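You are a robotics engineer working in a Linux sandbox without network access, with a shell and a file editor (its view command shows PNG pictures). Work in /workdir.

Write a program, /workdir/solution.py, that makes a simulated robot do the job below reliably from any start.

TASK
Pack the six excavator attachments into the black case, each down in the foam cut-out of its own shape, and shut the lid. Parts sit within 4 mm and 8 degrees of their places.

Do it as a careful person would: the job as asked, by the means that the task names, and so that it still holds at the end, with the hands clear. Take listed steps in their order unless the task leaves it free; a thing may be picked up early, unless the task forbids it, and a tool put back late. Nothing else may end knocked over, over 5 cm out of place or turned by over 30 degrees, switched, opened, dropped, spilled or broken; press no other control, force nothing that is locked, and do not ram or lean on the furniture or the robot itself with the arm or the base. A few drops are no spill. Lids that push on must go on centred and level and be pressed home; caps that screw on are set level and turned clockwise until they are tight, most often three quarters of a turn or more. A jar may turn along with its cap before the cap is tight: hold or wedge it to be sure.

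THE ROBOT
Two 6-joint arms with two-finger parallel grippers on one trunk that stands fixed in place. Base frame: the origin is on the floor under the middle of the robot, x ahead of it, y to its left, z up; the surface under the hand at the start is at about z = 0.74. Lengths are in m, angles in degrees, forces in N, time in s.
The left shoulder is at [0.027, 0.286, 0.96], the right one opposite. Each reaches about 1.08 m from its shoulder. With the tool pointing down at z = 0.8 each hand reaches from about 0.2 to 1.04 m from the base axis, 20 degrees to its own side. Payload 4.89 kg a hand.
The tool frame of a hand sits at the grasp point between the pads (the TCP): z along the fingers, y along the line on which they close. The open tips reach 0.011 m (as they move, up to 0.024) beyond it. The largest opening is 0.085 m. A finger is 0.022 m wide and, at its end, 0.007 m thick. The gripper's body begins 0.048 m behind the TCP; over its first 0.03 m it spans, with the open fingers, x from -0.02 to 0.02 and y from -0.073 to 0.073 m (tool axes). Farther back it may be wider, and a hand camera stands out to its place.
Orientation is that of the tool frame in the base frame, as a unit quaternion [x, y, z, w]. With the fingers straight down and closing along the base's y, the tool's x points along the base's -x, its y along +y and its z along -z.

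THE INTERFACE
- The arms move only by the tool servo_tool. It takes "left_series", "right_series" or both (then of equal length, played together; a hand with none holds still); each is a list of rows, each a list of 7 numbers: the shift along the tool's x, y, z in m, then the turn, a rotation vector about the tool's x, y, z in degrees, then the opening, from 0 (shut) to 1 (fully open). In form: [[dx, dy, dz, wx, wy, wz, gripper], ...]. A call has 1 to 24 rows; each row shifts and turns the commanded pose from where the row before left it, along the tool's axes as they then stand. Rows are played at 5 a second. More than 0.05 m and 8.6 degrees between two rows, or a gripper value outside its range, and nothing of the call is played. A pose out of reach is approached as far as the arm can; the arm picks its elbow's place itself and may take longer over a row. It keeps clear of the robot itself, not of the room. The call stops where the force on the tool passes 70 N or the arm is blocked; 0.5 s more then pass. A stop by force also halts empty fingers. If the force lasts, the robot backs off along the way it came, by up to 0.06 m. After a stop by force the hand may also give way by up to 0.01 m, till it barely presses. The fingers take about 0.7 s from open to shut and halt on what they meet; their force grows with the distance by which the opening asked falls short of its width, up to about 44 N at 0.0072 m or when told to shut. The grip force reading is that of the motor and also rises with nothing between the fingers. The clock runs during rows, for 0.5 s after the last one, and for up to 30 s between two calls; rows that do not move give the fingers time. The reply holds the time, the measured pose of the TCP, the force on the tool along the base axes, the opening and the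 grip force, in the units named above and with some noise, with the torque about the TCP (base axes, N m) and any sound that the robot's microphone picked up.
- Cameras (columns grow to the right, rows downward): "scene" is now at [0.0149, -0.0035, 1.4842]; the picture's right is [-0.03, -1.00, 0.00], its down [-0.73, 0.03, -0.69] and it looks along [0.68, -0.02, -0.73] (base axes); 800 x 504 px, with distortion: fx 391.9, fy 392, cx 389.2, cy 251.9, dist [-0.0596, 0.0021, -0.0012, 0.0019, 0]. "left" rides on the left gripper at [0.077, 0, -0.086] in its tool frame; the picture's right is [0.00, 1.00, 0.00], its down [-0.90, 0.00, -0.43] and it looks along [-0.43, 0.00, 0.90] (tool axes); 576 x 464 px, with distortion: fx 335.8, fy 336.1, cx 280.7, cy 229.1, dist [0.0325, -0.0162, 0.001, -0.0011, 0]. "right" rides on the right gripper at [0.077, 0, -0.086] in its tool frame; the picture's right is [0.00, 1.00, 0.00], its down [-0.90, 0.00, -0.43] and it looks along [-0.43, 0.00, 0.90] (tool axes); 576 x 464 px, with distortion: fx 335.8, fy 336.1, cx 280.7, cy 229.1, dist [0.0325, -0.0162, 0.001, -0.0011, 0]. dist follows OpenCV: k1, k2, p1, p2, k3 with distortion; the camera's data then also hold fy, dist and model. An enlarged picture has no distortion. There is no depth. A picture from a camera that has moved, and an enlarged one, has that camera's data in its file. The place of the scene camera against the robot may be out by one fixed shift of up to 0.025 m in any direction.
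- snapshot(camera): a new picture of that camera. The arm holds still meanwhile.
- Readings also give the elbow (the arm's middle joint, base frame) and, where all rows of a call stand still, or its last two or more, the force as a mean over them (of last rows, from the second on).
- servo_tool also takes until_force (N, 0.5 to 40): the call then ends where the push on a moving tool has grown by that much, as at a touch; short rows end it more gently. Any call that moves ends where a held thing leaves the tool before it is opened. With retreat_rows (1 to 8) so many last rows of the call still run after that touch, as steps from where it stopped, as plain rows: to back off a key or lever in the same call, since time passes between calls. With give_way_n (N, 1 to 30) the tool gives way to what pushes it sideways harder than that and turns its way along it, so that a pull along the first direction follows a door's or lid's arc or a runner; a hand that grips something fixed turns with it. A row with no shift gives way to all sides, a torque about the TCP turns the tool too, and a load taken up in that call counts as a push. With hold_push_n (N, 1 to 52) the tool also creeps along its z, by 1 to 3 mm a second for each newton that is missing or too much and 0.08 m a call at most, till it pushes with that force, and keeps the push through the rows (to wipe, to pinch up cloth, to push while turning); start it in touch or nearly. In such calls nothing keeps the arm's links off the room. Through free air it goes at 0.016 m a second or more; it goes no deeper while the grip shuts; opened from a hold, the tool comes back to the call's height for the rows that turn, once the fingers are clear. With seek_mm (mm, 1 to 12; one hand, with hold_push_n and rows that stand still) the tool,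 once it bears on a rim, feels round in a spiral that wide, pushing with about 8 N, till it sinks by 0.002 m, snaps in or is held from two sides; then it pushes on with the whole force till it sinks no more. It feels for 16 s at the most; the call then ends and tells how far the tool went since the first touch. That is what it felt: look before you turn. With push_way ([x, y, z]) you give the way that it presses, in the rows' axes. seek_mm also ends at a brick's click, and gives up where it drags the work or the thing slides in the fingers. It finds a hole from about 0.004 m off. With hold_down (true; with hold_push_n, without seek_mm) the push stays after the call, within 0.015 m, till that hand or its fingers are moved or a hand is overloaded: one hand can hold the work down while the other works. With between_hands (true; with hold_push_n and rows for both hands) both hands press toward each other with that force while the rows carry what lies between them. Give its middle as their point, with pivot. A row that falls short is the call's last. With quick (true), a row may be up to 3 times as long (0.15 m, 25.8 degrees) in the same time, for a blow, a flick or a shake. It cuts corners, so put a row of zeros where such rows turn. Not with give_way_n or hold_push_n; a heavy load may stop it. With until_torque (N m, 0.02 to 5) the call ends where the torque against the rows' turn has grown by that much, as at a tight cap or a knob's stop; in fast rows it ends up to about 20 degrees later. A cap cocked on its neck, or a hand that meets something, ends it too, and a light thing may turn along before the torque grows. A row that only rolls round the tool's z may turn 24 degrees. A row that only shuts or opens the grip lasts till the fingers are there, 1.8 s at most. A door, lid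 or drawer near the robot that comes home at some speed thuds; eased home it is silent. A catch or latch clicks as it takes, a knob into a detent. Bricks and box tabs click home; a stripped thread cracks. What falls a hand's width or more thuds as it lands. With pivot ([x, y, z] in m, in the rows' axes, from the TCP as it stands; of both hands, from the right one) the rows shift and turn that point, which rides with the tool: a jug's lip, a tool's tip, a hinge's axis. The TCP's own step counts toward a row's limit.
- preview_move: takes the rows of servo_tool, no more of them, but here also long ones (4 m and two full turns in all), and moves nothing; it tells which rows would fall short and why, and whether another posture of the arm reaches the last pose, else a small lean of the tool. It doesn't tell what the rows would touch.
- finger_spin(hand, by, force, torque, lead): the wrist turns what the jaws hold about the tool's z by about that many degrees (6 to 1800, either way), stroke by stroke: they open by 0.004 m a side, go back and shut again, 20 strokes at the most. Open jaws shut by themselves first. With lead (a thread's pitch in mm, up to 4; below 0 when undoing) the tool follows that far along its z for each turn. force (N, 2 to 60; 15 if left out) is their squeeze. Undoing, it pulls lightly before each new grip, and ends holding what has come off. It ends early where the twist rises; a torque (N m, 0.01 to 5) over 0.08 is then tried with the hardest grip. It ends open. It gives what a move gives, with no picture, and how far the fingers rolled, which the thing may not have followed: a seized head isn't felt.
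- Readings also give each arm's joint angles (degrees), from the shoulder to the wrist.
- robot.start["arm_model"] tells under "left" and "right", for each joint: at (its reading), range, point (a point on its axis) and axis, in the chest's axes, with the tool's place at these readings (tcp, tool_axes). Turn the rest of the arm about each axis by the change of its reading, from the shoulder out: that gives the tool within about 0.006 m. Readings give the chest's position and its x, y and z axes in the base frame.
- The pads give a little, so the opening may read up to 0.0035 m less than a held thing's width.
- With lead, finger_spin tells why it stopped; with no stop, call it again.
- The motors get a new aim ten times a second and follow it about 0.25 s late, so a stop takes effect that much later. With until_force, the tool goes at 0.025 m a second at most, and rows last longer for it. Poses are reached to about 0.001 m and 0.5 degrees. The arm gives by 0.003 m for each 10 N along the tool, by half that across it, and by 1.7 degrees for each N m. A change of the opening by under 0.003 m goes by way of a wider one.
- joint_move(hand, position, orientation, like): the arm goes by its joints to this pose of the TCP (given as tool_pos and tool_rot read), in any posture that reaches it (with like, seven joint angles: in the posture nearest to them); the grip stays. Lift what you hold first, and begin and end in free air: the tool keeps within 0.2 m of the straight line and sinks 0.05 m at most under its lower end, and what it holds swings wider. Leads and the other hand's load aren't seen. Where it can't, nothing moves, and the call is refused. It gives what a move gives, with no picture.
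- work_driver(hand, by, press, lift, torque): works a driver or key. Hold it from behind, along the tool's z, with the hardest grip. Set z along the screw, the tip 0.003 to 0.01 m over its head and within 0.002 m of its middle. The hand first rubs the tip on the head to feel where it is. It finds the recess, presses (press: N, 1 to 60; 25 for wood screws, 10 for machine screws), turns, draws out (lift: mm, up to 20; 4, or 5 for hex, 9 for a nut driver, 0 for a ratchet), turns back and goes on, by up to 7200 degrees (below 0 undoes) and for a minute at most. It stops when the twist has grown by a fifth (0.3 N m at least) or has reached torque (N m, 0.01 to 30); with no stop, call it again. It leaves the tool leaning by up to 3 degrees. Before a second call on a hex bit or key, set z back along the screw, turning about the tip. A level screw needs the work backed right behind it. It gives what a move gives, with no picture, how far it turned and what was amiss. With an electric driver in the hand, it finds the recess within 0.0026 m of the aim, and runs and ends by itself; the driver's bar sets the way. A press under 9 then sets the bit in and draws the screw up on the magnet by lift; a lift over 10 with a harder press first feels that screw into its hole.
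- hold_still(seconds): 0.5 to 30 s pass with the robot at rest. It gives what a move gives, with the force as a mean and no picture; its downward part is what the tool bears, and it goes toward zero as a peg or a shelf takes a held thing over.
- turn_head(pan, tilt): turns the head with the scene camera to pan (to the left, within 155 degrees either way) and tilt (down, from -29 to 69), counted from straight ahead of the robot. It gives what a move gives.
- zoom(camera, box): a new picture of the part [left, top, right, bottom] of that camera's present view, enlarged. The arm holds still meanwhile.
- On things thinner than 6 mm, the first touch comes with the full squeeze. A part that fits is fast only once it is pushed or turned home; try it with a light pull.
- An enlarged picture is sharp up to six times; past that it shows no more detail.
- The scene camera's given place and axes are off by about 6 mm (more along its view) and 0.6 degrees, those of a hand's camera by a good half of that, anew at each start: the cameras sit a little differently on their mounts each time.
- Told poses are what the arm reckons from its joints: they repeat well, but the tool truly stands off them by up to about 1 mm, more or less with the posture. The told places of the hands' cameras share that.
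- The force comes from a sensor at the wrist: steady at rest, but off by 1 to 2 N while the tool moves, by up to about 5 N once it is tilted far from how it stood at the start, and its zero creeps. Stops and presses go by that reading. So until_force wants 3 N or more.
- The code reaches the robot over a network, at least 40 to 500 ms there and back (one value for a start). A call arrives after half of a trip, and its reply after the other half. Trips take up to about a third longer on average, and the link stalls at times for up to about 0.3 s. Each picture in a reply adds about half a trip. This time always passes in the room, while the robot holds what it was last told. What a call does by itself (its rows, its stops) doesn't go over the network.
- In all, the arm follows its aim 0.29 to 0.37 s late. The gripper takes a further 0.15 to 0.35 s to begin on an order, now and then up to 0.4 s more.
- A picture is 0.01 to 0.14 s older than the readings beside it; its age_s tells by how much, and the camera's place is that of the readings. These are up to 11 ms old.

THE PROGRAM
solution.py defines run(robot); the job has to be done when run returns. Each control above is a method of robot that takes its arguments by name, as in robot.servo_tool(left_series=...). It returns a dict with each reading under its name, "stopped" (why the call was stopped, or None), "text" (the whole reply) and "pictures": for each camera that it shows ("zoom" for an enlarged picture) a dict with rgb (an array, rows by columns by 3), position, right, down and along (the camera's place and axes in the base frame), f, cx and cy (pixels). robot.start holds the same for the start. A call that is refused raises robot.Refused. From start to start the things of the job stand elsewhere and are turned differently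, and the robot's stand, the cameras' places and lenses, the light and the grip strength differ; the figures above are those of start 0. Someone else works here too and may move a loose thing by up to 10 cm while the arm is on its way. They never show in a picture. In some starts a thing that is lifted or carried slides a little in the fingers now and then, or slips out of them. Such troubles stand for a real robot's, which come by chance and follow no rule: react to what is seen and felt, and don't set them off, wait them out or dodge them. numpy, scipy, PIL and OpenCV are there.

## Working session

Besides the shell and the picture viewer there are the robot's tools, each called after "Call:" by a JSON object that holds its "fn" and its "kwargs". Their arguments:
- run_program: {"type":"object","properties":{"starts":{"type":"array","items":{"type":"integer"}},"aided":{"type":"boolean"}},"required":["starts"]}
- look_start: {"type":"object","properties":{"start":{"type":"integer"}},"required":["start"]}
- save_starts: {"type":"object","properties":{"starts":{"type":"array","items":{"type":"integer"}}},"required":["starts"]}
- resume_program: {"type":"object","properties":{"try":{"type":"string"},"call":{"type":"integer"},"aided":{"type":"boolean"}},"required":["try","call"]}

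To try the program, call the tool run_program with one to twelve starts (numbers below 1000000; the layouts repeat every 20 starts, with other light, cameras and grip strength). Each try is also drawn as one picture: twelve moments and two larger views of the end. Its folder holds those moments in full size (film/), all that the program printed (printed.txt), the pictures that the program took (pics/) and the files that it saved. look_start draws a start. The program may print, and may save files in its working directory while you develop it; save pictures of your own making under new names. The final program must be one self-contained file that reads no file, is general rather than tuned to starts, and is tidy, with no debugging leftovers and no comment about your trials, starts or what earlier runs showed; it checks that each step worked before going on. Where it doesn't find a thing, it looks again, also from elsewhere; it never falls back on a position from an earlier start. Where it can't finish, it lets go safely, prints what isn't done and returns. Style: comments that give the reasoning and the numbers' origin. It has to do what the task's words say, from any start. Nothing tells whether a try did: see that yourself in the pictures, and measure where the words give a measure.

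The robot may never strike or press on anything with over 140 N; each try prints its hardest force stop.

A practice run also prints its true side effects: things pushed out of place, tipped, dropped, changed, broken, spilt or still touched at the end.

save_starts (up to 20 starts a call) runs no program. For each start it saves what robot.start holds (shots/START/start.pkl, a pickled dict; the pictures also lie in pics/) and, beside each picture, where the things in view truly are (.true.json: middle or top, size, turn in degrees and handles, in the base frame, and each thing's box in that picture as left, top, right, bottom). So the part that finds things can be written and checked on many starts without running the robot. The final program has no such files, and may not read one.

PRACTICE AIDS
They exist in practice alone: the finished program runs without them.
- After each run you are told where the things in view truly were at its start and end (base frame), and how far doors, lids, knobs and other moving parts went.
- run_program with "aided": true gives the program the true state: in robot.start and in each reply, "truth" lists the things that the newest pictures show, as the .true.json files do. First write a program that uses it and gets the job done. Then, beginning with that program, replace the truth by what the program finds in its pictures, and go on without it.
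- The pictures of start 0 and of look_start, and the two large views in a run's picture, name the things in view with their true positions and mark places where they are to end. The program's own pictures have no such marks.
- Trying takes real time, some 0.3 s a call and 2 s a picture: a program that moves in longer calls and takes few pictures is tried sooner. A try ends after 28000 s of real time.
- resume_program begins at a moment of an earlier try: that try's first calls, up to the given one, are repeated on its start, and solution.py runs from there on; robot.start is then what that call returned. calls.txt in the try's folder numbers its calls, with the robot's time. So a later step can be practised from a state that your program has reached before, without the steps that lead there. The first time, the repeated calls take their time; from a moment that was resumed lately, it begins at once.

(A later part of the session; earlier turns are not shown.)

```bash
cd /workdir && cat src/30_arm.py; cat dev/debug.py; cat dev/inject.py; cat dev/tr.sh; ls runs | tail -30
```

```text
# ------------------------------------------------------------------ the arms and their room

FULL_OPENING = 0.085
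DOWN = frame(np.diag([-1.0, 1.0, -1.0]))  # the tool pointing down, its camera on the robot's side
REACH_IN, LET_GO = 14 * MM, 6 * MM  # how much wider than a part the fingers go round it and leave it
RELAY_COST = 7.0  # setting a part down to take it anew counts as much as a gap of 8 mm in place of 20


def tip_reach(opening):
    """How far the fingertips pass the TCP: the 57 mm links swing them from 24 mm (shut) to 11 mm (open)."""
    return 0.0243 - 0.057 + np.sqrt(0.057 ** 2 - (opening / 2 - 0.006) ** 2)


FINGER_BALLS = 20  # so many of the hand's balls, the first, are the fingers themselves


def hand_balls(opening):
    """Balls (x, y, z, radius) in the tool frame that cover the gripper, read off pictures of its sides."""
    u, t, k = opening / 2 / MM, tip_reach(opening) / MM, opening / FULL_OPENING
    balls = [(x, s * (u + y), t, 0) for s in (1, -1) for x in (-11, 11) for y in (0, 7)]
    balls += [(x, s * (u + 6.5), t - z, 7) for s in (1, -1) for x in (-5, 5) for z in (11, 24, 37)]
    for s in (1, -1):
        outer = np.linspace((u + 22, t - 48), (55 + 9 * k, -62 - 24 * k), 4)
        inner = np.linspace((u + 6, t - 46), (13, -76), 3)
        balls += [(0, s * y, z, 9) for y, z in outer]
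        balls += [(x, s * y, z, 8) for y, z in inner for x in (-11, 11)]
        balls += [(0, s * 22, -85, 21)]
    balls += [(0, 0, -68, 21), (81, 0, -102, 21), (55, 0, -118, 10), (-42, 0, -95, 17), (-42, 0, -110, 17),
              (-41, 0, -177, 7)]
    balls += [(0, 0, z, 39.5) for z in range(-125, -270, -18)]
    return np.array(balls) * MM


GRIPPER = Shape([box(-30, 30, -75, 75, -130, 25)], 1.0)  # in the head's pictures its fingers could pass for the bucket


def finger_shape(opening):
    """The fingers as the hand's own camera sees them: what they may hide."""
    u, t = opening / 2 / MM, tip_reach(opening) / MM
    prisms = [box(-21, 21, -45, 45, -100, -47)]
    for s in (1, -1):
        prisms += [box(-11.2, 11.2, s * u, s * (u + 13), t - 42, t),
                   Prism("x", -20, 20, [(s * (u - 3), t - 40), (s * (u + 30), t - 38), (s * 75, -90), (s * 5, -75)])]
    return Shape(prisms, 1.0)


class Arm:
    """Closed-form kinematics of one arm in the posture it starts in: elbow up, wrist towards the robot."""

    def __init__(self, model, chest):
        point, axis = np.array(model["point"]) + chest, np.array(model["axis"])

        def across(a, b):
            return np.linalg.norm(np.cross(point[a] - point[b], axis[1]))
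        self.shoulder = np.r_[point[0, :2], point[1, 2]]
        self.upper, self.fore = across(3, 1), across(4, 3)
        self.offset = (point[5] - point[0]) @ axis[1]
        self.wrist = abs((point[6] - point[5]) @ axis[5])
        self.tool = abs((np.array(model["tcp"]) + chest - point[5]) @ axis[6])

    def solve(self, tools):
        """For tool poses: reach to spare (m; below 0 if there is no sound posture), the last joint's
        angle and balls that cover the wrist, the forearm and the elbow."""
        z = tools[:, :3, 2]
        centre = tools[:, :3, 3] - self.tool * z
        d = centre - self.shoulder
        radius = np.maximum(np.hypot(d[:, 0], d[:, 1]), 0.15)
        heading = np.arctan2(d[:, 1], d[:, 0]) - np.arcsin(self.offset / radius)
        ahead = np.c_[np.cos(heading), np.sin(heading), 0 * heading]
        left = np.c_[-np.sin(heading), np.cos(heading), 0 * heading]
        link = unit(np.cross(z, left))
        wrist2 = centre - self.wrist * link
        wrist1 = wrist2 - self.offset * left
        span = wrist1 - self.shoulder
        length = np.linalg.norm(span, axis=1)
        spare = self.upper + self.fore - length
        cosine = np.clip((self.upper ** 2 + length ** 2 - self.fore ** 2) / (2 * self.upper * length), -1, 1)
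        way = unit(span)
        elbow = self.shoulder + self.upper * (way * cosine[:, None] + np.cross(way, left) * np.sqrt(1 - cosine ** 2)[:, None])
        roll = np.degrees(np.arctan2(-(tools[:, :3, 1] * link).sum(1), -(tools[:, :3, 0] * link).sum(1)))
        # Not sound: the last joint near its stop (175 degrees), the tool near the wrist's axis or folded
        # back on the forearm, or the arm folded up close to the trunk.
        sound = ((np.abs(roll) < 170) & (np.abs((z * left).sum(1)) < 0.8) & (length > 0.25)
                 & ((z * unit(wrist1 - elbow)).sum(1) > -0.6) & ((link * ahead).sum(1) > -0.2))
        outward = -np.sign(self.offset) * left
        # Generous radii, since the wrist's sensor does not feel what these links touch: the housings
        # are 79 to 116 mm thick and stand 55 mm past their joints.
        chains = [(centre, wrist2 - 0.02 * link, 8, 0.048), (wrist2, wrist1 + 0.02 * outward, 9, 0.05),
                  (wrist1, elbow, 16, 0.061), (elbow, elbow - 0.16 * outward, 4, 0.065)]
        balls = [np.c_[a + (b - a) * t, np.full(len(z), r)] for a, b, n, r in chains for t in np.linspace(0, 1, n)]
        return np.where(sound, spare, -1.0), roll, np.stack(balls, 1)


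class Obstacles:
    """Boxes (the bounds of prisms, each in its own frame) and the table's top."""

    def __init__(self, table_z, groups):
        self.table_z = table_z
        self.groups = []
        for pose, prisms in groups:
            lo, hi = (np.array([bound(p.corners, 0) for p in prisms]) for bound in (np.min, np.max))
            self.groups.append((inv(pose), (lo + hi) / 2, (hi - lo) / 2, lo.min(0), hi.max(0)))

    def room(self, balls, enough=0.03):
        """The gap between each ball and the nearest obstacle; gaps over enough are not told apart."""
        flat_balls = balls.reshape(-1, 4)
        gap = np.minimum(flat_balls[:, 2] - flat_balls[:, 3] - self.table_z, enough)
        for to_local, middle, half, lo, hi in self.groups:
            p = carry(to_local, flat_balls[:, :3])
            near = np.flatnonzero(np.maximum(lo - p, p - hi).max(1) < flat_balls[:, 3] + enough)
            d = np.abs(p[near, None] - middle) - half
            distance = np.linalg.norm(np.maximum(d, 0), axis=2) + np.minimum(d.max(2), 0)
            gap[near] = np.minimum(gap[near], distance.min(1) - flat_balls[near, 3])
        return gap.reshape(balls.shape[:-1])


def placed(tools, balls):
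    centres = np.einsum("nij,kj->nki", tools[:, :3, :3], balls[:, :3]) + tools[:, None, :3, 3]
    return np.concatenate([centres, np.broadcast_to(balls[:, 3:], centres.shape[:2] + (1,))], 2)


def grip_frame(grip, flip, lean):
    """The tool's pose in the part's frame. It may lean about the line on which the fingers close; the tips
    then go up by as much as their lower corner dips, and as far on, to keep the pads' touch centred."""
    lean_sine = np.sin(np.radians(lean))
    return (flat(grip.x * MM, grip.y * MM, grip.z * MM, grip.direction - 90 + flip) @ DOWN
            @ shift(11 * MM * lean_sine, 0, -11 * MM * abs(lean_sine)) @ turn("y", lean) @ shift(z=-tip_reach(grip.width * MM)))


def grips_all_round(part):
    """Grips from every side, for a part that has toppled: (tool pose in the part's frame, width, penalty).
    They close like its usual grips, or across its thickness, wherever the pads find two faces opposite."""
    shape, centre = part.shape, part.shape.centre()
    steps = np.arange(-shape.radius - 0.02, shape.radius + 0.02, 1.5 * MM)
    grid = np.array(list(itertools.product(steps, [0], steps)))
    bases = [turn("z", t) @ flat(grip.x * MM, grip.y * MM, centre[2], grip.direction - 90)
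             for grip in part.grips for t in part.turns if t < 180] + [shift(*centre) @ turn("x", 90)]
    for base in bases:
        ends = carry(base, grid - (0, 0.08, 0)), carry(base, grid + (0, 0.08, 0))
        # How far the part reaches to each side, along the closing line.
        faces = np.array([np.max([prism.crossing(*ends[::s]) for prism in shape.prisms], 0) * 0.16 - 0.08 for s in (1, -1)])
        for around, depth in itertools.product(range(0, 360, 15), (-10 * MM, -3 * MM, 4 * MM)):
            tips = turn("y", around) @ shift(z=depth)
            x, _, z = carry(inv(tips), grid).T
            pad, passed = (np.abs(x) < 11 * MM) & (z < 0), (np.abs(x) < 14 * MM) & (z < 3 * MM)
            reach = faces[:, pad].max(1)
            touch = pad & (z > -37 * MM) & (faces > reach[:, None] - 1.1 * MM).all(0)  # the pads give that much
            area, width = touch.sum() * 1.5 ** 2, reach.sum()  # square mm, m
            if area < 25 or not 0.015 < width < 0.07 or (faces[:, passed].max(1) > reach + 3 * MM).any():
                continue
            off_centre = np.linalg.norm((grid[touch].mean(0) - carry(inv(base), centre))[::2])
            for flip in (0, 180):
                tool = base @ tips @ shift(0, (reach[0] - reach[1]) / 2, -tip_reach(width)) @ turn("z", flip)
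                knuckles = placed(tool[None], hand_balls(width)[FINGER_BALLS:])
                if Obstacles(-1.0, [(np.eye(4), shape.prisms)]).room(knuckles).min() > 0:
                    yield tool, width, 200 / area + off_centre / 0.005


def landings(shape, downs):
    """Which directions in a shape point down when it has come to rest, if it is let go on a table with
    these pointing down. It tips until its centre sinks no more."""
    arms = shape.corners - shape.centre()
    for step in np.radians(np.geomspace(3, 0.3, 200)):
        lowest = arms[(downs @ arms.T).argmax(1)]
        downs = unit(downs - step * unit(lowest - (lowest * downs).sum(1, keepdims=True) * downs))
    return downs


class Turning:
    """How a part is got upright on a free table, in up to three moves. A part that is let go with a finger
    under it rolls off that finger, so the fingers have to be at its sides. One that lies on its long side
    is therefore first stood on its end. leaving and taking hold, for each grip and each attitude, what it
    costs to finish if the part is let go, or taken up, in that way."""

    def __init__(self, part):
        self.grips, self.attitudes = list(grips_all_round(part)), sides(2000)
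        downs, heights = -self.attitudes[:, 2, :3], self.attitudes[:, 2, 3:]
        heights[:, 0] = (downs @ part.shape.corners.T).max(1)
        ends, tree = landings(part.shape, downs), cKDTree(downs)
        fall = np.degrees(np.arccos(np.clip((ends * downs).sum(1), -1, 1)))
        self.upright = ends[:, 2] < -0.99
        holding = []
        for tool, width, penalty in self.grips:
            balls = placed(tool[None], hand_balls(width + REACH_IN))[0]
            gaps = heights - downs @ balls[:, :3].T - balls[:, 3]
            slope, lean = np.degrees(np.arcsin(np.abs(downs @ tool[:3, 1]))), np.degrees(np.arccos(downs @ tool[:3, 2]))
            free = (gaps[:, :FINGER_BALLS].min(1) > 2 * MM) & (gaps[:, FINGER_BALLS:].min(1) > 9 * MM)
            holding.append(np.where(free & (slope < 33) & (lean < 66), penalty / 2 + (slope / 18) ** 2 + (lean / 32) ** 2, np.inf))
        self.taking = np.full(np.shape(holding), np.inf)
        for _ in range(3):
            afterwards = np.where(self.upright, 0, RELAY_COST + self.taking.min(0)[tree.query(ends)[1]])
            # It has to land as planned from 7 degrees all round: those are the eight nearest directions.
            self.leaving = np.array(holding) + ((fall / 10) ** 2 + afterwards)[tree.query(downs, 8)[1]].max(1)
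            self.taking = holding + self.leaving.min(1, keepdims=True)


# ================================================================== development harness
import pickle as _pk, time as _tm, traceback as _tb
_NAMES={'breaker':'breaker attachment','bucket':'trench bucket','ripper':'ripper attachment','compactor':'plate compactor','magnet':'lifting magnet','coupler':'quick coupler'}
_LOG=[]; _TXT=[]; _TRUTH={}; _T=[0.0]; _VIEWS=[]; _N=[0]
def _say(*a): _TXT.append(f"[{_N[0]:3d} {_T[0]:6.1f}] "+' '.join(str(x) for x in a))
def _p(T): return f"({T[0,3]*1000:.1f} {T[1,3]*1000:.1f} {T[2,3]*1000:.1f} yaw {yaw_of(T):.1f} tilt {min(tilt_of(T),180-tilt_of(T)):.1f})"
def _d(T): v=untwist(T); return '['+' '.join(f"{a:.1f}" for a in np.r_[v[:3]*1000,np.degrees(v[3:])])+']'
class _Robot:
    def __init__(s,r): s.r=r; s.start=r.start; s.Refused=r.Refused
    def __getattr__(s,n):
        f=getattr(s.r,n)
        def g(**k):
            r=f(**k); _N[0]+=1; _T[0]=r.get('t',_T[0])
            for t in r.get('truth') or []:
                if isinstance(t,dict): _TRUTH[t['name']]=t
            if n=='servo_tool':
                h='left' if 'left_series' in k else 'right'
                extra=[l[:110] for l in r['text'].split('\n') if 'heard' in l or 'leant' in l or 'out of reach' in l]
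                _say('   servo',h,len(k[h+'_series']),'uf',k.get('until_force'),'pos',r[h+'_tool_pos'],'F',r[h+'_ft_force'],'op',r[h+'_opening'],r[h+'_grip_force'],str(r['stopped'] or '')[:75],extra or '')
                _LOG.append(('servo',_N[0],k,r['text']))
            return r
        return g
_vi=View.__init__
def _view_init(self,picture,camera,own=()):
    _vi(self,picture,camera,own); self.id=len(_VIEWS); self.fits=[]
    _VIEWS.append(dict(call=_N[0],pic={k:v for k,v in picture.items() if k!='rgb'},png=cv2.imencode('.png',picture['rgb'])[1],cam=camera.name,fix=camera.fix,wood=(camera.wood,camera.wood_count),
        tool=own[0][0] if len(own)==1 else None,opening=_JOB[0].hands[HANDS.index(camera.name)].opening if len(own)==1 else None,hands=[h.pose for h in _JOB[0].hands],truth=dict(_TRUTH),fits=self.fits,
        case=_JOB[0].case,where=dict(_JOB[0].where),packed=dict(_JOB[0].packed)))
    _say('view',self.id,camera.name)
View.__init__=_view_init
_fit=fit
def fit(views,shape,guess,*a,**k):
    r=_fit(views,shape,guess,*a,**k); view=views[0]
    name=next((p.name for p in PARTS if p.shape is shape),'lid' if shape is LID else 'foam')
    view.fits.append((name,guess,r.pose,r.support,r.seen))
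    import sys; who=sys._getframe(1).f_code.co_name
    if who not in('<listcomp>','<genexpr>','find_part','trial','refine','find_case','follow_case'): _say('  fit',who,name,f"sup {r.support:.2f} n {r.seen}",_p(r.pose),'moved',_d(inv(guess)@r.pose))
    return r
def _truth(name):
    t=_TRUTH.get(_NAMES.get(name,name)); return t and (t['centre'],t.get('yaw'),t.get('tilt'),t.get('now'))
def _wrap(cls,name,after):
    f=getattr(cls,name)
    def g(self,*a,**k):
        r=f(self,*a,**k); after(self,r,*a); return r
    setattr(cls,name,g)
_wrap(Job,'survey',lambda s,r:_say('SURVEY case',_p(s.case),_truth('attachment case'),[_d(c.fix) for c in(s.hands[0].camera,s.hands[1].camera,s.head)],{k:_p(v) for k,v in s.where.items()}))
_wrap(Job,'sight',lambda s,r,v,p,*a:r and _say('  sight',v.id,p.name,_p(r.pose),f"{r.merit:.2f}/{r.support:.2f}",_truth(p.name)))
_wrap(Job,'choose',lambda s,r,p,*a:_say('CHOOSE',p.name,r and (r.hand.name,p.grips.index(r.key[2]) if r.key[2] in p.grips else f'T{r.key[2]} w{r.width*1000:.0f} to {tilt_of(r.place@r.held):.0f}',round(float(r.cost),1),_p(r.pick),_p(r.place),r.relay)))
_wrap(Job,'hold_in',lambda s,r,v,h,p,held:_say('  hold change',_d(r@inv(held)),'n',len(v.fits),'sup',round(max(f[3] for f in v.fits),2)))
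_wrap(Job,'follow_case',lambda s,r,v,*b:_say('  follow',_d(inv(s.case)@r),'n',sum(f[0]=='foam' for f in v.fits),'sup',round(max(f[3] for f in v.fits if f[0]=='foam'),2)))
_wrap(Job,'insert',lambda s,r,p,m:_say('INSERTED',p.name,'tool z',round(m.hand.pose[2,3]*1000,1),'nominal',round(m.place[2,3]*1000,1)))
_wrap(Job,'seated',lambda s,r,v,c,p:_say('SEATED',p.name,r is not None and _d(inv(p.seat)@r),_truth(p.name),'goal',_p(s.case@p.seat)))
def _w(s,p): return p.name in s.where and (_p(s.where[p.name]),round(tilt_of(s.where[p.name])),np.round(carry(s.where[p.name],p.shape.middle)*1000).tolist())
_wrap(Job,'inspect',lambda s,r,p,pl:_say('INSPECT',p.name,np.round(pl,3),_w(s,p),_truth(p.name)))
_wrap(Job,'find_again',lambda s,r,v,p:_say('  AGAIN',p.name,_w(s,p),_truth(p.name)))
_wrap(Route,'corners',lambda s,r:s.hazard and _say('  ROUTE n',len(r),'cost',round(s.total(r),1),'top',round(r[:,2].max()*1000)))
_JOB=[None]; _ji=Job.__init__
def _job_init(self,robot): _JOB[0]=self; _ji(self,robot)
Job.__init__=_job_init
_print=print
def print(*a): _say('PRINT',*a); _print(f"[{_N[0]}]",*a)
_run=run
def run(robot):
    t=_tm.time()
    try: _run(_Robot(robot))
    except Exception: _say(_tb.format_exc()); _print(_tb.format_exc()[-900:])
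    open('trace.txt','w').write('\n'.join(_TXT)); _pk.dump(dict(views=_VIEWS,log=_LOG),open('views.pkl','wb'))
    _print('real',round(_tm.time()-t),'cpu',round(_tm.process_time()))


# drops some parts in mid carry
_RNG=[None]; _LEFT=[3]; _DONE=Counter(); _PART=[None]
_bring=Job.bring; _follow=Hand.follow
def bring(self,hand,part,held,goal):
    _PART[0]=part,held
    try: return _bring(self,hand,part,held,goal)
    finally: _PART[0]=None
Job.bring=bring
def follow(hand,corners,step):
    job=_JOB[0]
    if _PART[0] is None: return _follow(hand,corners,step)
    part,held=_PART[0]
    if _RNG[0] is None: _RNG[0]=np.random.default_rng(int(job.case[0,3]*1e8))
    rng=_RNG[0]; q=through(np.repeat(corners,2,0)[1:-1],step,8); w=job.hazard(job.ground(),q[:,:3])
    if _LEFT[0] and not _DONE[part.name] and rng.random()<(.95 if w.max()>8 else .45):
        T=from_chart(q); k=rng.choice(len(T),p=w/w.sum()); o=hand.opening+.012; a=max(0,k-2)
        if a: hand.play(T[:a])
        if hand.holding():
            _LEFT[0]-=1; _DONE[part.name]+=1; R=T[a:k+2]
            hand.play(R,[o]*len(R)); hand.move(shift(z=.03)@hand.aim); hand.fingers(0.); hand.look(); job.head_view(); t=_TRUTH.get(_NAMES[part.name])
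            print('DROP',part.name,'haz',round(w[k]),np.round(carry(inv(job.case),(T[k]@held)[:3,3])*1000),'->',t and (np.round(carry(inv(job.case),t['centre'])*1000).tolist(),'tilt',t['tilt']))
        raise Setback('stopped')
    return _follow(hand,corners,step)
Hand.follow=follow
#!/bin/bash
awk -v a=$2 -v b=$3 '{s=substr($0,2,3)+0; if(s>=a&&s<=b)print}' /workdir/runs/$1/trace.txt | cut -c1-${4:-190}
017_start47
018_start0
018_start18
018_start6
018_start8
019_start6
020_start0
020_start6
021_start200
021_start201
021_start203
021_start204
021_start205
021_start206
022_start209
022_start210
022_start212
022_start213
022_start214
022_start221
023_start202
023_start207
023_start208
023_start216
023_start219
023_start241
024_start1
024_start19
024_start4
024_start7
```

```bash
cd /workdir && grep -n "slipped\|CHOOSE breaker" runs/024_start19/trace.txt | cut -c1-200; echo; for r in runs/02[1-4]_*; do echo "$r $(grep -c slipped $r/trace.txt) : $(grep 'slipped' $r/trace.txt | sed 's/.*the \([a-z]*\) slipped.*/\1/' | tr '\n' ' ') maxgrip $(grep -o 'op [0-9.]* [0-9.]*' $r/trace.txt | awk '{print $3}' | sort -n | tail -1)"; done
```

```text
117:[ 37  100.2] PRINT Setback: the compactor slipped out
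161:[ 57  152.8] CHOOSE breaker ('left', 2, 9.5, '(555.2 254.7 782.9 yaw 141.3 tilt 5.0)', '(538.3 25.2 795.4 yaw -164.2 tilt 5.0)', False)
168:[ 61  168.3] CHOOSE breaker ('left', 2, 7.5, '(555.5 254.4 782.9 yaw 141.5 tilt 4.9)', '(538.3 25.2 795.4 yaw -164.2 tilt 5.0)', False)
178:[ 68  197.3] PRINT Setback: the breaker slipped out
193:[ 72  205.5] CHOOSE breaker ('left', 2, 9.6, '(567.6 261.2 782.9 yaw 123.9 tilt 4.9)', '(538.3 25.2 795.4 yaw -164.2 tilt 5.0)', False)
201:[ 76  222.9] CHOOSE breaker ('left', 2, 7.6, '(568.0 260.7 782.7 yaw 123.8 tilt 4.9)', '(538.3 25.2 795.4 yaw -164.2 tilt 5.0)', False)
211:[ 83  251.8] PRINT Setback: the breaker slipped out
361:[163  435.5] PRINT Setback: the magnet slipped out
425:[196  568.7] CHOOSE breaker ('left', 2, 9.5, '(629.5 274.1 783.2 yaw 141.1 tilt 5.0)', '(538.3 25.2 795.4 yaw -164.2 tilt 5.0)', False)
431:[200  584.3] CHOOSE breaker ('left', 2, 7.5, '(629.8 274.3 783.1 yaw 140.9 tilt 4.8)', '(538.3 25.2 795.4 yaw -164.2 tilt 5.0)', False)
441:[207  614.8] PRINT Setback: the breaker slipped out
472:[217  636.6] CHOOSE breaker ('left', 2, 13.9, '(745.5 246.2 785.1 yaw 142.3 tilt 19.8)', '(546.4 -281.2 784.6 yaw 135.0 tilt 20.0)', True)
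478:[221  676.3] CHOOSE breaker ('left', 2, 11.8, '(745.7 246.2 784.6 yaw 142.4 tilt 20.2)', '(546.4 -281.2 784.6 yaw 135.0 tilt 20.0)', True)
489:[229  707.6] PRINT Setback: the breaker slipped out
561:[262  795.0] CHOOSE breaker ('right', 0, 2.2, '(799.1 -231.3 782.2 yaw 139.2 tilt 0.0)', '(552.7 29.3 794.5 yaw -164.2 tilt 0.0)', False)
566:[265  800.7] CHOOSE breaker ('right', 0, 0.2, '(799.3 -231.7 782.1 yaw 139.0 tilt 0.2)', '(552.7 29.3 794.5 yaw -164.2 tilt 0.0)', False)

runs/021_start200 0 :  maxgrip 25.7
runs/021_start201 0 :  maxgrip 21.4
runs/021_start203 0 :  maxgrip 37.2
runs/021_start204 1 : coupler  maxgrip 21.6
runs/021_start205 2 : bucket bucket  maxgrip 22.3
runs/021_start206 0 :  maxgrip 35.4
runs/022_start209 0 :  maxgrip 27.4
runs/022_start210 0 :  maxgrip 24.3
runs/022_start212 2 : compactor magnet  maxgrip 22.2
runs/022_start213 0 :  maxgrip 25.4
runs/022_start214 0 :  maxgrip 30.3
runs/022_start221 1 : bucket  maxgrip 33.2
runs/023_start202 0 :  maxgrip 34.5
runs/023_start207 0 :  maxgrip 30.3
runs/023_start208 1 : ripper  maxgrip 38.4
runs/023_start216 2 : breaker magnet  maxgrip 39.2
runs/023_start219 0 :  maxgrip 39.3
runs/023_start241 0 :  maxgrip 43.4
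runs/024_start1 4 : breaker bucket ripper coupler  maxgrip 39.6
runs/024_start19 6 : compactor breaker breaker magnet breaker breaker  maxgrip 22.5
runs/024_start4 3 : compactor breaker ripper  maxgrip 22.3
runs/024_start7 4 : compactor bucket ripper ripper  maxgrip 30.4
```

```bash
cd /workdir && cat src/20_vision.py
```

```text
# ------------------------------------------------------------------ pictures

def told_pose(picture):
    axes = np.c_[picture["right"], picture["down"], picture["along"]]
    return frame(Rotation.from_matrix(axes).as_matrix(), picture["position"])


class Camera:
    """A camera's lens, its told place on its carrier, and the measured correction of that place."""

    def __init__(self, name, picture, carrier=np.eye(4)):
        self.name = name
        self.f, self.centre = picture["f"], np.array([picture["cx"], picture["cy"]])
        self.size = np.array(picture["rgb"].shape[1::-1])
        self.mount = inv(carrier) @ told_pose(picture)
        self.fix = np.eye(4)
        self.wood, self.wood_count = np.r_[-WOOD_TO_GREY, 5.2], 0

    def note_wood(self, tone):
        """Each camera has a colour cast of its own. The wood's tone in it is the commonest of the brighter
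        tones that it sees on the table, taken from the picture that has most of that."""
        tone = tone[tone[:, 2] > np.percentile(tone[:, 2], 90) - 0.6]
        alike = np.linalg.norm(tone[:, None, :2] - tone[:, :2], axis=2) < 0.05
        wood = tone[alike[alike.sum(1).argmax()]]
        if len(wood) > self.wood_count:
            self.wood, self.wood_count = np.median(wood, 0), len(wood)

    def pixels(self, carrier, points):
        p = carry(inv(carrier @ self.mount), points)
        return p[:, :2] / np.maximum(p[:, 2:], 0.02) * self.f + self.centre

    def box(self, carrier, points):
        """The part of the picture that holds these points; all of it if they are None or out of sight."""
        if points is not None:
            pixels = self.pixels(carrier, points)
            lo, hi = np.clip(pixels.min(0) - 12, 0, self.size), np.clip(pixels.max(0) + 12, 0, self.size)
            if (hi - lo).min() > 50:
                return np.r_[lo, hi].astype(int).tolist()
        return [0, 0, *self.size.tolist()]


class View:
    """An enlarged picture (these have no distortion). own lists what of the robot stands in it."""

    def __init__(self, picture, camera, own=()):
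        self.camera, self.own = camera, list(own)
        self.rgb, self.told = picture["rgb"], told_pose(picture)
        self.f, self.centre = picture["f"], np.array([picture["cx"], picture["cy"]])
        self.size = np.array(self.rgb.shape[1::-1])
        # The square root evens out the contrast of edges in light and in shade.
        self.smooth = cv2.GaussianBlur(np.sqrt(self.rgb.astype(np.float32) / 255 + 0.01), (0, 0), 0.7)
        self.wood = self.wood_tone()

    @property
    def pose(self):
        return self.told @ self.camera.fix

    def pixels(self, seen):
        """Pixels of points given in the camera's frame, and whether they are in the picture."""
        pixels = seen[:, :2] / np.maximum(seen[:, 2:], 1e-3) * self.f + self.centre
        return pixels, ((pixels > 3) & (pixels < self.size - 4)).all(1) & (seen[:, 2] > 0.02)

    def wood_tone(self):
        """The table's tone in this picture; it stands in for white balance and exposure."""
        tone = tones(cv2.blur(self.rgb, (3, 3))[::4, ::4])
        pixels, shown = self.pixels(carry(inv(self.pose), TABLE_POINTS))
        if shown.any():
            self.camera.note_wood(tone[tuple(pixels[shown, ::-1].astype(int).T // 4)])
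        off = tone - self.camera.wood
        wood = (np.linalg.norm(off[..., :2], axis=-1) < 0.1) & (off[..., 2] > -0.9)
        return np.median(tone[wood], 0) if wood.mean() > 0.03 else self.camera.wood

    def find_edges(self, pixels, normals, signs, reach):
        """How far along its normal, within reach pixels, each point has an edge, and that edge's contrast."""
        steps = np.arange(-reach - 1, reach + 1.01, 0.5)
        lines = pixels[:, None] + normals[:, None] * steps[:, None]
        tangents = (normals[:, ::-1] * (1, -1))[:, None]
        profile = sum(cv2.remap(self.smooth, (lines + k * tangents).astype(np.float32), None, cv2.INTER_LINEAR,
                                borderMode=cv2.BORDER_REPLICATE) for k in range(-2, 3)) / 5
        slope, steps = profile[:, 2:] - profile[:, :-2], steps[2:-2]
        contrast = np.sqrt((slope ** 2).mean(2)) * (signs[:, None] * slope.sum(2) >= 0)
        before, peak, after = contrast[:, :-2], contrast[:, 1:-1], contrast[:, 2:]
        # 0.006 is just above the grain; a near edge is preferred to a somewhat stronger one farther off.
        merit = ((peak > before) & (peak >= after) & (peak > 0.006)) * peak ** 0.7 * np.exp(-1.65 * (steps / reach) ** 2)
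        best = np.arange(len(pixels)), merit.argmax(1)
        a, b, c = before[best], peak[best], after[best]
        offset = steps[best[1]] + 0.25 * (a - c) / np.minimum(a - 2 * b + c, -1e-9)
        return np.where(merit[best] > 0, offset, 0), b * (merit[best] > 0)


# Colours are told by log(R/G) and log(B/G), which shade does not change. The paints' hues (degrees,
# in that plane, about grey), their tolerance and their least strength were read off pictures.
PAINTS = {"red": (-9, 19, 0.25), "orange": (-47, 17, 0.6), "yellow": (-80, 15, 0.7), "green": (-146, 30, 0.22),
          "blue": (130, 30, 0.25)}
WOOD_TO_GREY = np.array([-0.11, 0.26])
TABLE_POINTS = np.array(list(itertools.product(np.arange(0.55, 0.95, 0.02), np.arange(-0.45, 0.45, 0.02), [TABLE_Z])))


def tones(rgb):
    r, g, b = np.moveaxis(np.log(rgb.astype(np.float32) + 4), -1, 0)
    return np.stack([r - g, b - g, g], -1)


def coloured(tone, colour):
    """Which tones, counted from the wood's, are of a colour."""
    off_grey = tone[..., :2] - WOOD_TO_GREY
    strength = np.linalg.norm(off_grey, axis=-1)
    if colour == "grey":  # nearer to grey than to the wood, or darker than any shadow on it
        nearer = tone[..., :2] @ WOOD_TO_GREY > 0.5 * WOOD_TO_GREY @ WOOD_TO_GREY
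        return (nearer & (strength < 0.3) & (tone[..., 2] < -0.15)) | ((strength < 0.3) & (tone[..., 2] < -1.1))
    hue, tolerance, least = PAINTS[colour]
    return (np.abs(wrap(np.degrees(np.arctan2(off_grey[..., 1], off_grey[..., 0])) - hue)) < tolerance) & (strength > least)


class Plan:
    """A picture redrawn from straight above, true to scale on the level z. Rows run along y."""

    def __init__(self, view, middle, half, z, cell, blockers=()):
        self.eye, self.z, self.cell = view.pose[:3, 3], z, cell
        self.corner = np.asarray(middle)[:2] - half
        x, y = np.meshgrid(*(self.corner[k] + np.arange(0, 2 * np.resize(half, 2)[k], cell) for k in (0, 1)))
        pixels, shown = view.pixels(carry(inv(view.pose), np.c_[x.ravel(), y.ravel(), np.full(x.size, z)]))
        self.rgb = cv2.remap(cv2.blur(view.rgb, (3, 3)), pixels.reshape(*x.shape, 2).astype(np.float32), None, cv2.INTER_LINEAR)
        self.tone = tones(self.rgb) - view.wood
        covered = np.zeros(x.shape, np.float32)
        for pose, shape in view.own + list(blockers):
            covered += self.shadow(pose, shape.prisms)
        self.known = shown.reshape(x.shape) & (cv2.blur(covered, (3, 3)) == 0)

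    def cells(self, points, corner):
        """Where points appear on the level, in cells from corner."""
        d = points - self.eye
        return (self.eye[:2] + d[:, :2] * (self.z - self.eye[2]) / np.minimum(d[:, 2:], -0.003) - corner) / self.cell

    def shadow(self, pose, prisms):
        mask = np.zeros(self.rgb.shape[:2], np.float32)
        for prism in prisms:
            hull = cv2.convexHull(self.cells(carry(pose, prism.corners), self.corner).astype(np.float32))
            cv2.fillConvexPoly(mask, np.round(hull * 8).astype(np.int32), 1.0, shift=3)
        return mask


def overlap(image, template):
    return cv2.matchTemplate(image.astype(np.float32), template.astype(np.float32), cv2.TM_CCORR)


def leading(candidates, count, angle=20, distance=0.02):
    """The best few of (score, pose) that differ from each other."""
    kept = []
    for score, pose in sorted(candidates, key=lambda c: -c[0]):
        if all(d > distance or a > angle for d, a in (apart(pose, other) for _, other in kept)):
            kept.append((score, pose))
            if len(kept) == count:
                break
    return kept


# ------------------------------------------------------------------ fitting shapes to edges

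class Foam:
    """The edges of the open case: its rim, the empty cut-outs, and the parts in the others. packed
    gives their poses in the case; without them a case that is nearly full has too little to go by."""
    contrast = 0.035

    def __init__(self, packed):
        self.names = [name for name in CUT_OUTS if name not in packed]
        self.parts = [(packed[part.name], part.shape) for part in PARTS if part.name in packed]
        loops = [(CUT_OUTS[name], z, name) for name in self.names for z in (FOAM, FLOOR)]
        loops += [(np.array(rect(-x, x, -y, y)) * MM, RIM, name)
                  for name, (x, y) in (("inside", RIM_INSIDE), ("outside", RIM_OUTSIDE))]
        self.loops = []
        for outline, z, name in loops:
            corners = np.c_[outline, np.full(len(outline), z * MM)]
            self.loops.append((name, z, *along_edges(corners, np.roll(corners, -1, 0), 2 * MM)[1:]))

    def edges(self, eye):
        """As Shape.edges. Going out of a loop it gets darker from a cut-out's light floor, and lighter
        from its wall to the foam's top and from the foam to the rim."""
        found = []
        for name, z, points, ways in self.loops:
            rise = (eye - points) / (eye - points)[:, 2:]
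            outward = rise[:, 0] * ways[:, 1] - rise[:, 1] * ways[:, 0]  # above 0: seen from outside the loop
            if name == "inside":
                seen, sign = outward > 0.02, 1
            elif name == "outside":
                seen, sign = outward < -0.02, 0
            elif z == FLOOR:
                seen, sign = (outward < -0.08) & within(CUT_OUTS[name], points + rise * (FOAM - FLOOR) * MM), -1
            else:
                seen, sign = (outward > 0.02) | (outward < -0.1), -np.sign(outward)
            seen &= ~hidden(points, eye, self.parts)
            found.append((points[seen], ways[seen], np.ones(seen.sum()), (sign + 0 * outward)[seen]))
        for pose, shape in self.parts:  # they have play, so they count for less
            others = [(np.eye(4), BASE)] + [other for other in self.parts if other[1] is not shape]
            points, ways, weights, signs = (column[::3] for column in visible_edges(eye, shape, pose, others))
            found.append((carry(pose, points), ways @ pose[:3, :3].T, 0.7 * weights, signs))
        return tuple(np.concatenate(column) for column in zip(*found))


def hidden(points, eye, blockers):
    """Which points lie behind blockers, a list of (pose, shape)."""
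    mask = np.zeros(len(points), bool)
    sight = unit(points - eye)
    for pose, shape in blockers:
        near = ~mask & (np.linalg.norm(np.cross(sight, carry(pose, shape.middle) - eye), axis=1) < shape.radius + 3 * MM)
        if near.any():
            mask[near] = shape.hides(carry(inv(pose), points[near]), carry(inv(pose), eye), 1.5 * MM)
    return mask


def visible_edges(eye, shape, pose, blockers):
    edges = shape.edges(carry(inv(pose), eye))
    free = ~hidden(carry(pose, edges[0]), eye, blockers)
    return [column[free] for column in edges]


def spread(mm, degrees):
    return np.r_[np.resize(mm, 3) * MM, np.radians(np.resize(degrees, 3))]


# support: the share of its edges in sight that the picture bears out (0.6 to 0.9 where a thing is, under
# 0.45 where it is not); seen: how many edge points are in sight.
Fit = namedtuple("Fit", "pose support seen")


def edge_misses(view, shape, poses, reach, blockers):
    """For each edge point in sight of the shape at poses[0]: how far (m) the picture's edge lies from it, that
    edge's strength, the point's weight, a pixel's size there, and how far it moves for each of the other poses."""
    edges = visible_edges(view.pose[:3, 3], shape, poses[0], view.own + list(blockers))
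    to_camera = inv(view.pose) @ poses
    pixels, shown = view.pixels(carry(to_camera[0], edges[0]))
    if not shown.any():
        return np.zeros((0, 3 + len(poses)))
    points, ways, weights, signs, pixels = (column[shown] for column in (*edges, pixels))
    normals = unit(view.pixels(carry(to_camera[0], points + 1e-4 * ways))[0] - pixels)[:, ::-1] * (-1, 1)
    pixel = np.median(carry(to_camera[0], points)[:, 2]) / view.f
    offsets, contrasts = view.find_edges(pixels, normals, signs, max(2.5, reach / pixel))
    strengths = np.minimum(1, contrasts / shape.contrast)
    moves = [((view.pixels(carry(T, points))[0] - pixels) * normals).sum(1) * pixel for T in to_camera[1:]]
    return np.column_stack([offsets * pixel, strengths, weights, np.full(len(points), pixel), *moves])


def fit(views, shape, guess, freedom, reach, blockers=(), axes=None):
    """Lays a shape's edges on those of one or more pictures. It may move by about freedom along and about
    axes (its own if None). The search for edges narrows from reach to 1 mm."""
    axes = guess if axes is None else axes
    held, x = inv(axes) @ guess, np.zeros(6)
    for width in np.r_[np.geomspace(reach, 1 * MM, 1 + int(2.5 * np.log2(reach / MM))), 1 * MM]:
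        poses = np.array([axes @ twist(x + dx) @ held for dx in np.eye(7)[:, 1:] * 1e-6])
        table = np.vstack([edge_misses(view, shape, poses, width, blockers) for view in views])
        if len(table) < 10:
            return Fit(guess, 0.0, 0)
        (offsets, strengths, weights, pixel), slopes = table[:, :4].T, table[:, 4:] / 1e-6
        dx = np.zeros(6)
        for _ in range(4):
            # Neighbouring points err alike, so each counts as good to 0.5 mm only; far misses fade out.
            misses = slopes @ dx - offsets
            w = weights * strengths / (1 + (misses / np.maximum(0.45 * width, pixel)) ** 2) ** 2
            w /= np.maximum(0.5 * MM, pixel) ** 2
            dx = np.linalg.solve((slopes.T * w) @ slopes + np.diag(freedom ** -2.0),
                                 slopes.T @ (w * offsets) - x / freedom ** 2)
        x = x + dx
    borne = weights * strengths * (np.abs(misses) < np.maximum(0.6 * MM, pixel))
    return Fit(axes @ twist(x) @ held, borne.sum() / max(weights.sum(), 30), len(table))


# ------------------------------------------------------------------ finding things

# The part of the table that the arms reach with the tool pointing down: middle and half lengths.
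WORK_MIDDLE, WORK_HALF = np.array([0.72, 0.0]), np.array([0.4, 0.68])


def relief(grey, known, cell):
    """Brightness against that of the surroundings, about 2 cm around."""
    def blur(image):
        return cv2.GaussianBlur(image.astype(np.float32), (0, 0), 0.018 / cell)
    return np.clip(grey - blur(grey * known) / np.maximum(blur(known), 1e-3), -0.6, 0.6) * known


def find_case(view, foam, table_z, near=None):
    """Looks for the pattern of dark foam, bright rim and light cut-out floors, then fits their edges."""
    cell, half = 3 * MM, 0.2
    middle, reach = (WORK_MIDDLE, np.array([0.5, 0.6])) if near is None else (near[:2, 3], half + 0.14)
    plan = Plan(view, middle, reach, table_z + FOAM * MM, cell)
    image = relief(plan.tone[..., 2], plan.known, cell)
    size = (int(2 * half / cell),) * 2
    candidates = []
    for yaw in np.arange(0, 360, 4) if near is None else yaw_of(near) + np.arange(-44, 45, 4):
        case = flat(*middle, table_z, yaw)

        def drawn(outline, z):
            cells = plan.cells(carry(case, np.c_[outline, np.full(len(outline), z * MM)]), middle - half)
            return cv2.fillPoly(np.zeros(size, np.float32), [np.round(cells * 8).astype(np.int32)], 1.0, shift=3)
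        whole, inside = (drawn(np.array(rect(-x, x, -y, y)) * MM, RIM) for x, y in (RIM_OUTSIDE, RIM_INSIDE))
        floors = sum(drawn(CUT_OUTS[name], FOAM) * drawn(CUT_OUTS[name], FLOOR) for name in foam.names)
        filled = sum(drawn(CUT_OUTS[name], FOAM) for name in CUT_OUTS if name not in foam.names)
        window = whole * (1 - filled)
        pattern = relief(whole - inside + 0.7 * floors, window > 0, cell)
        score = overlap(image, pattern) / np.sqrt((overlap(image ** 2, window) + 20) * (pattern ** 2).sum())
        _, best, _, at = cv2.minMaxLoc(score)
        candidates.append((best, flat(*(plan.corner + np.array(at) * cell + half), table_z, yaw)))

    def best_fit(poses, reach):
        # The height is left free: the head camera's told place may be out by 25 mm.
        fits = [fit([view], foam, pose, spread(20, (0.5, 0.5, 5)), reach, [(lid_frame(pose), LID)]) for pose in poses]
        return max(fits, key=lambda f: f.support * min(f.seen, 400))
    best = best_fit([pose for _, pose in leading(candidates, 3)], 8 * MM)
    if best.support < 0.75:
        # The rim's two edges lie 7 mm apart and can be taken for each other, above all if the distance is wrong.
        sight = unit(best.pose[:3, 3] - plan.eye)
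        starts = [shift(*sight * off * MM) @ level(best.pose, table_z) for off in (-20, -10, 0, 10, 20)]
        best = best_fit([best.pose] + [pose @ shift(*way) for pose in starts for way in [(0, 0), *ring(0, 0, 5 * MM, 4)]], 4 * MM)
    return best


def paint_in(plan, colour, case):
    """Where a plan shows a part's colour. On the case, grey counts only where it is lighter than the foam
    and less beige than the cut-outs' floors."""
    paint = coloured(plan.tone, colour) & plan.known
    if colour == "grey":
        on_case = cv2.dilate(plan.shadow(case, BASE_BOXES), np.ones((3, 3))) * plan.known > 0
        foam = np.median(plan.tone[on_case, 2]) if on_case.any() else 0
        paint &= ~on_case | ((plan.tone[..., 2] > foam + 0.25) & (plan.tone[..., 1] > WOOD_TO_GREY[1] - 0.06))
    return paint


def blobs(view, part, case, blockers, middle, half):
    """Places where the picture has a patch of the part's colour and about its size, largest first."""
    cell, speck = 2.5 * MM, 5 if part.colour == "grey" else 2  # the case's rim is grey too, but narrow
    plan = Plan(view, middle, half, case[2, 3] + FOAM * MM, cell, blockers)
    mask = cv2.morphologyEx(paint_in(plan, part.colour, case).astype(np.uint8), cv2.MORPH_OPEN, np.ones((speck, speck)))
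    _, _, stats, centres = cv2.connectedComponentsWithStats(cv2.morphologyEx(mask, cv2.MORPH_CLOSE, np.ones((3, 3))))
    area = stats[1:, cv2.CC_STAT_AREA] * cell ** 2
    # The parts show 2 to 70 square cm of paint, by how they lie and by the slant of the view.
    return [plan.corner + centres[1 + i] * cell for i in np.argsort(-area) if 1.2e-4 * speck ** 2 / 4 < area[i] < 1.2e-2]


class Clues:
    """What a picture shows of a part around a place, in layers on a grid of 2 mm: edges in eight
    directions, the part's paint, bare metal, and what is in sight. A pose is tried on all cells at once."""
    CELL, HALF, SLACK = 2 * MM, 0.12, 0.03

    def __init__(self, view, part, place, case, blockers):
        self.part, self.case, self.eye = part, case, view.pose[:3, 3]
        self.plan = plan = Plan(view, place, self.HALF + self.SLACK, case[2, 3] + FOAM * MM, self.CELL / 2, blockers)
        self.place = np.r_[place, plan.z]
        dx, dy = (cv2.Sobel(np.sqrt(plan.rgb / np.float32(255) + 0.01), -1, k, 1 - k, scale=0.25) for k in (1, 0))
        slopes = [np.sqrt(((dy * np.cos(a) - dx * np.sin(a)) ** 2).mean(2)) for a in np.arange(8) * np.pi / 8]
        # An edge counts 2 mm to each side, and for less where edges crowd.
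        edges = [np.clip((slopes[k] - slopes[k - 4]) / 0.04, 0, 1) * plan.known for k in range(8)]
        edges = [cv2.blur(cv2.dilate(e, np.ones((4, 4))), (3, 3)) for e in edges]
        layers = [e - 0.5 * cv2.blur(e, (21, 21)) for e in edges]
        metal = coloured(plan.tone, "grey") * plan.known * (1 - 0.5 * plan.shadow(case, BASE_BOXES))  # foam is grey too
        layers += [paint_in(plan, part.colour, case), metal, plan.known]
        layers = np.array([cv2.resize(np.float32(layer), None, fx=0.5, fy=0.5, interpolation=cv2.INTER_AREA) for layer in layers])
        self.windows = sliding_window_view(layers, (int(2 * self.SLACK / self.CELL) + 1,) * 2, (1, 2))

    def cells(self, points):
        return self.plan.cells(points, self.place[:2] - self.HALF) / 2

    def total(self, layer, points):
        """The sum of a layer's values under the points, for each shift of them."""
        columns, rows = np.clip(np.round(self.cells(points)), 0, self.windows.shape[1] - 1).astype(int).T
        return self.windows[layer, rows, columns].sum(0)

    def likeness(self, pose, patches):
        """1 where outline and colour cover each other exactly. What is out of sight counts a quarter
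        against it, so that an outline cannot win by lying there."""
        paint, metal, outside = (carry(pose, points) for points in patches)
        hits, whole = self.total(8, paint) + self.total(9, metal), np.r_[paint, metal]
        return 2 * hits / (0.25 * len(whole) + 0.75 * self.total(10, whole) + hits + self.total(8, np.r_[metal, outside]))

    def resting(self, attitude, place):
        """The part in this attitude on the table or the foam, with its middle on the line of sight through place."""
        shape = self.part.shape
        middle, foot = carry(attitude, shape.middle), carry(attitude, shape.corners)[:, 2].min()
        z = self.case[2, 3] + np.interp(off_case(self.case, place), (0, 0.03), (FOAM * MM, 0)) + middle[2] - foot
        return shift(*(self.eye + (place - self.eye) * (z - self.eye[2]) / (place[2] - self.eye[2]) - middle)) @ attitude

    def matches(self, attitudes, spins=(0,)):
        """(score, pose) for each attitude, spun about the line of sight by each of spins."""
        shape, found = self.part.shape, []
        spins = [twist(np.r_[0, 0, 0, unit(self.eye - self.place) * np.radians(spin)]) for spin in spins]
        for attitude in attitudes:
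            eye = carry(inv(self.resting(attitude, self.place)), self.eye)
            patches, edges = shape.patches(eye), shape.edges(eye)
            points, ways = (column[::1 + len(column) // 90] for column in edges[:2])
            for spin in spins:
                pose = self.resting(spin @ attitude, self.place)
                d = self.cells(carry(pose, points + 1e-4 * ways)) - self.cells(carry(pose, points))
                directions = np.round(np.arctan2(d[:, 1], d[:, 0]) * 8 / np.pi).astype(int) % 8
                score = self.likeness(pose, patches) + 1.5 * self.total(directions, carry(pose, points)) / len(points)
                _, best, _, at = cv2.minMaxLoc(score)
                found.append((best, self.resting(pose, self.place + np.r_[np.array(at) * self.CELL - self.SLACK, 0])))
        return found

    def judge(self, pose):
        """The likeness at this very pose."""
        unshifted = (self.windows.shape[3] // 2,) * 2
        return self.likeness(pose, self.part.shape.patches(carry(inv(pose), self.eye)))[unshifted]


def off_case(case, points):
    """How far points lie outside the case's outline, seen from above; below 0 inside."""
    return (np.abs(carry(inv(case), points)[..., :2]) - np.array(RIM_OUTSIDE) * MM).max(-1)


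def refine(views, part, guess, case, blockers):
    """Fits a part's edges, starting from guess. One picture tells distance and tilt less well than the rest,
    so off the case it is taken to touch the table, and to stand level unless another pose fits clearly better."""
    shape, table_z, blockers = part.shape, case[2, 3], [*blockers, (case, BASE)]

    def height(pose):
        return carry(pose, shape.corners)[:, 2].min() - table_z

    def lowered(pose):
        ray = unit(carry(pose, shape.middle) - views[0].pose[:3, 3])
        way = (0, 0, 1) + 25 * ray * ray[2]  # the error along the line of sight is some five times that across it
        return shift(*-way / way[2] * height(pose)) @ pose
    free = Fit(guess, 0.0, 0)
    for _ in range(4):  # a guess that is well off takes several rounds
        last, free = free, fit(views, shape, free.pose, spread(8, 8), 5 * MM, blockers, free.pose @ shift(*shape.middle))
        if free.support < max(0.3, last.support + 0.02) or free.support > 0.75:
            break
    if off_case(case, carry(free.pose, shape.corners)).min() < 0 and 8 * MM < height(free.pose) < 0.065:
        return free
    for start in (guess, free.pose):
        if tilt_of(start) < 10:
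            standing = fit(views, shape, level(lowered(start), table_z), spread((8, 8, 0.5), (0.3, 0.3, 8)), 4 * MM, blockers)
            if standing.support > free.support - 0.05:
                return standing
    return Fit(lowered(free.pose), free.support * (abs(height(free.pose)) < 0.03), free.seen)


# merit is 1.05 to 1.5 where a part is, and mostly under 1 where it is not.
Find = namedtuple("Find", "pose support merit")


def find_part(view, part, place, case, blockers, any_way=False):
    """Poses near place in which the part may stand upright or, if asked, lie in any way; the best first."""
    clues = Clues(view, part, place, case, blockers)
    yaws = [0] if len(part.turns) > 2 else np.arange(0, 360 / len(part.turns), 7.5)
    matches = leading(clues.matches([turn("z", yaw) for yaw in yaws]), 3)
    poses = [pose for score, pose in matches if score > matches[0][0] - 0.1]
    if any_way:  # 160 sides lie 16 degrees apart
        facing = frame(Rotation.align_vectors([unit(clues.eye - clues.place)], [(0, 0, 1)])[0].as_matrix())
        poses += [pose for _, pose in leading(clues.matches(facing @ sides(160), np.arange(0, 360, 9)), 16)]
    finds = []
    for pose, support, seen in (refine([view], part, pose, case, blockers) for pose in poses):
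        likeness, shown = clues.judge(pose), seen / len(part.shape.edges(carry(inv(pose), clues.eye))[0])
        # A corner of an outline fits many things. An upright part is likelier than one that
        # looks much the same upside down.
        finds.append(Find(pose, support, 0.6 * likeness + support - 1.5 * max(0, 0.75 - shown) - tilt_of(pose) / 1600))
    return sorted(finds, key=lambda f: -f.merit)


def lid_angle(view, case, angles):
    """The lid's angle, searched around the given ones, and its support."""
    only_hinge = spread(0.7, (3, 0.1, 0.1))
    best = max((fit([view], LID, lid_frame(case, angle), only_hinge, 5 * MM, [(case, BASE)]) for angle in angles),
               key=lambda f: f.support ** 2 * f.seen)  # one edge alone would fit at many angles
    lid = inv(case) @ best.pose
    return np.degrees(np.arctan2(lid[1, 2], lid[2, 2])), best.support


def calibrate(sightings, table_z):
    """Corrects the hand cameras' places from (view, the case's pose as it found it); gives the case's pose.
    Seen with the hand turned various ways, the case stays put only if the correction is right."""
    cameras = list(dict.fromkeys(view.camera for view, _ in sightings))
    seen = [inv(view.pose) @ pose for view, pose in sightings]
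    middle = np.mean([pose[:3, 3] for _, pose in sightings], 0)
    # Upright views cannot tell the table's height from a camera's, so the given height stands
    # unless they differ from it by more than the camera can be off.
    guess = flat(*middle[:2], table_z if abs(middle[2] - table_z) < 0.01 else middle[2], yaw_of(sightings[0][1]))

    def misfit(x):
        case, fixes = guess @ twist(x[:6]), x[6:].reshape(-1, 6)
        errors = [untwist(inv(case) @ view.told @ twist(fixes[cameras.index(view.camera)]) @ pose)
                  for (view, _), pose in zip(sightings, seen)]
        return np.r_[x[:6] / spread((50, 50, 0.3), (0.03, 0.03, 10)), (fixes / spread(3, 0.4)).ravel(),
                     (np.array(errors) / spread(0.5, 0.12)).ravel()]
    x = least_squares(misfit, np.zeros(6 + 6 * len(cameras)), loss="soft_l1", f_scale=2, x_scale=0.003).x
    for camera, fix in zip(cameras, x[6:].reshape(-1, 6)):
        camera.fix = twist(fix)
    return guess @ twist(x[:6])
```

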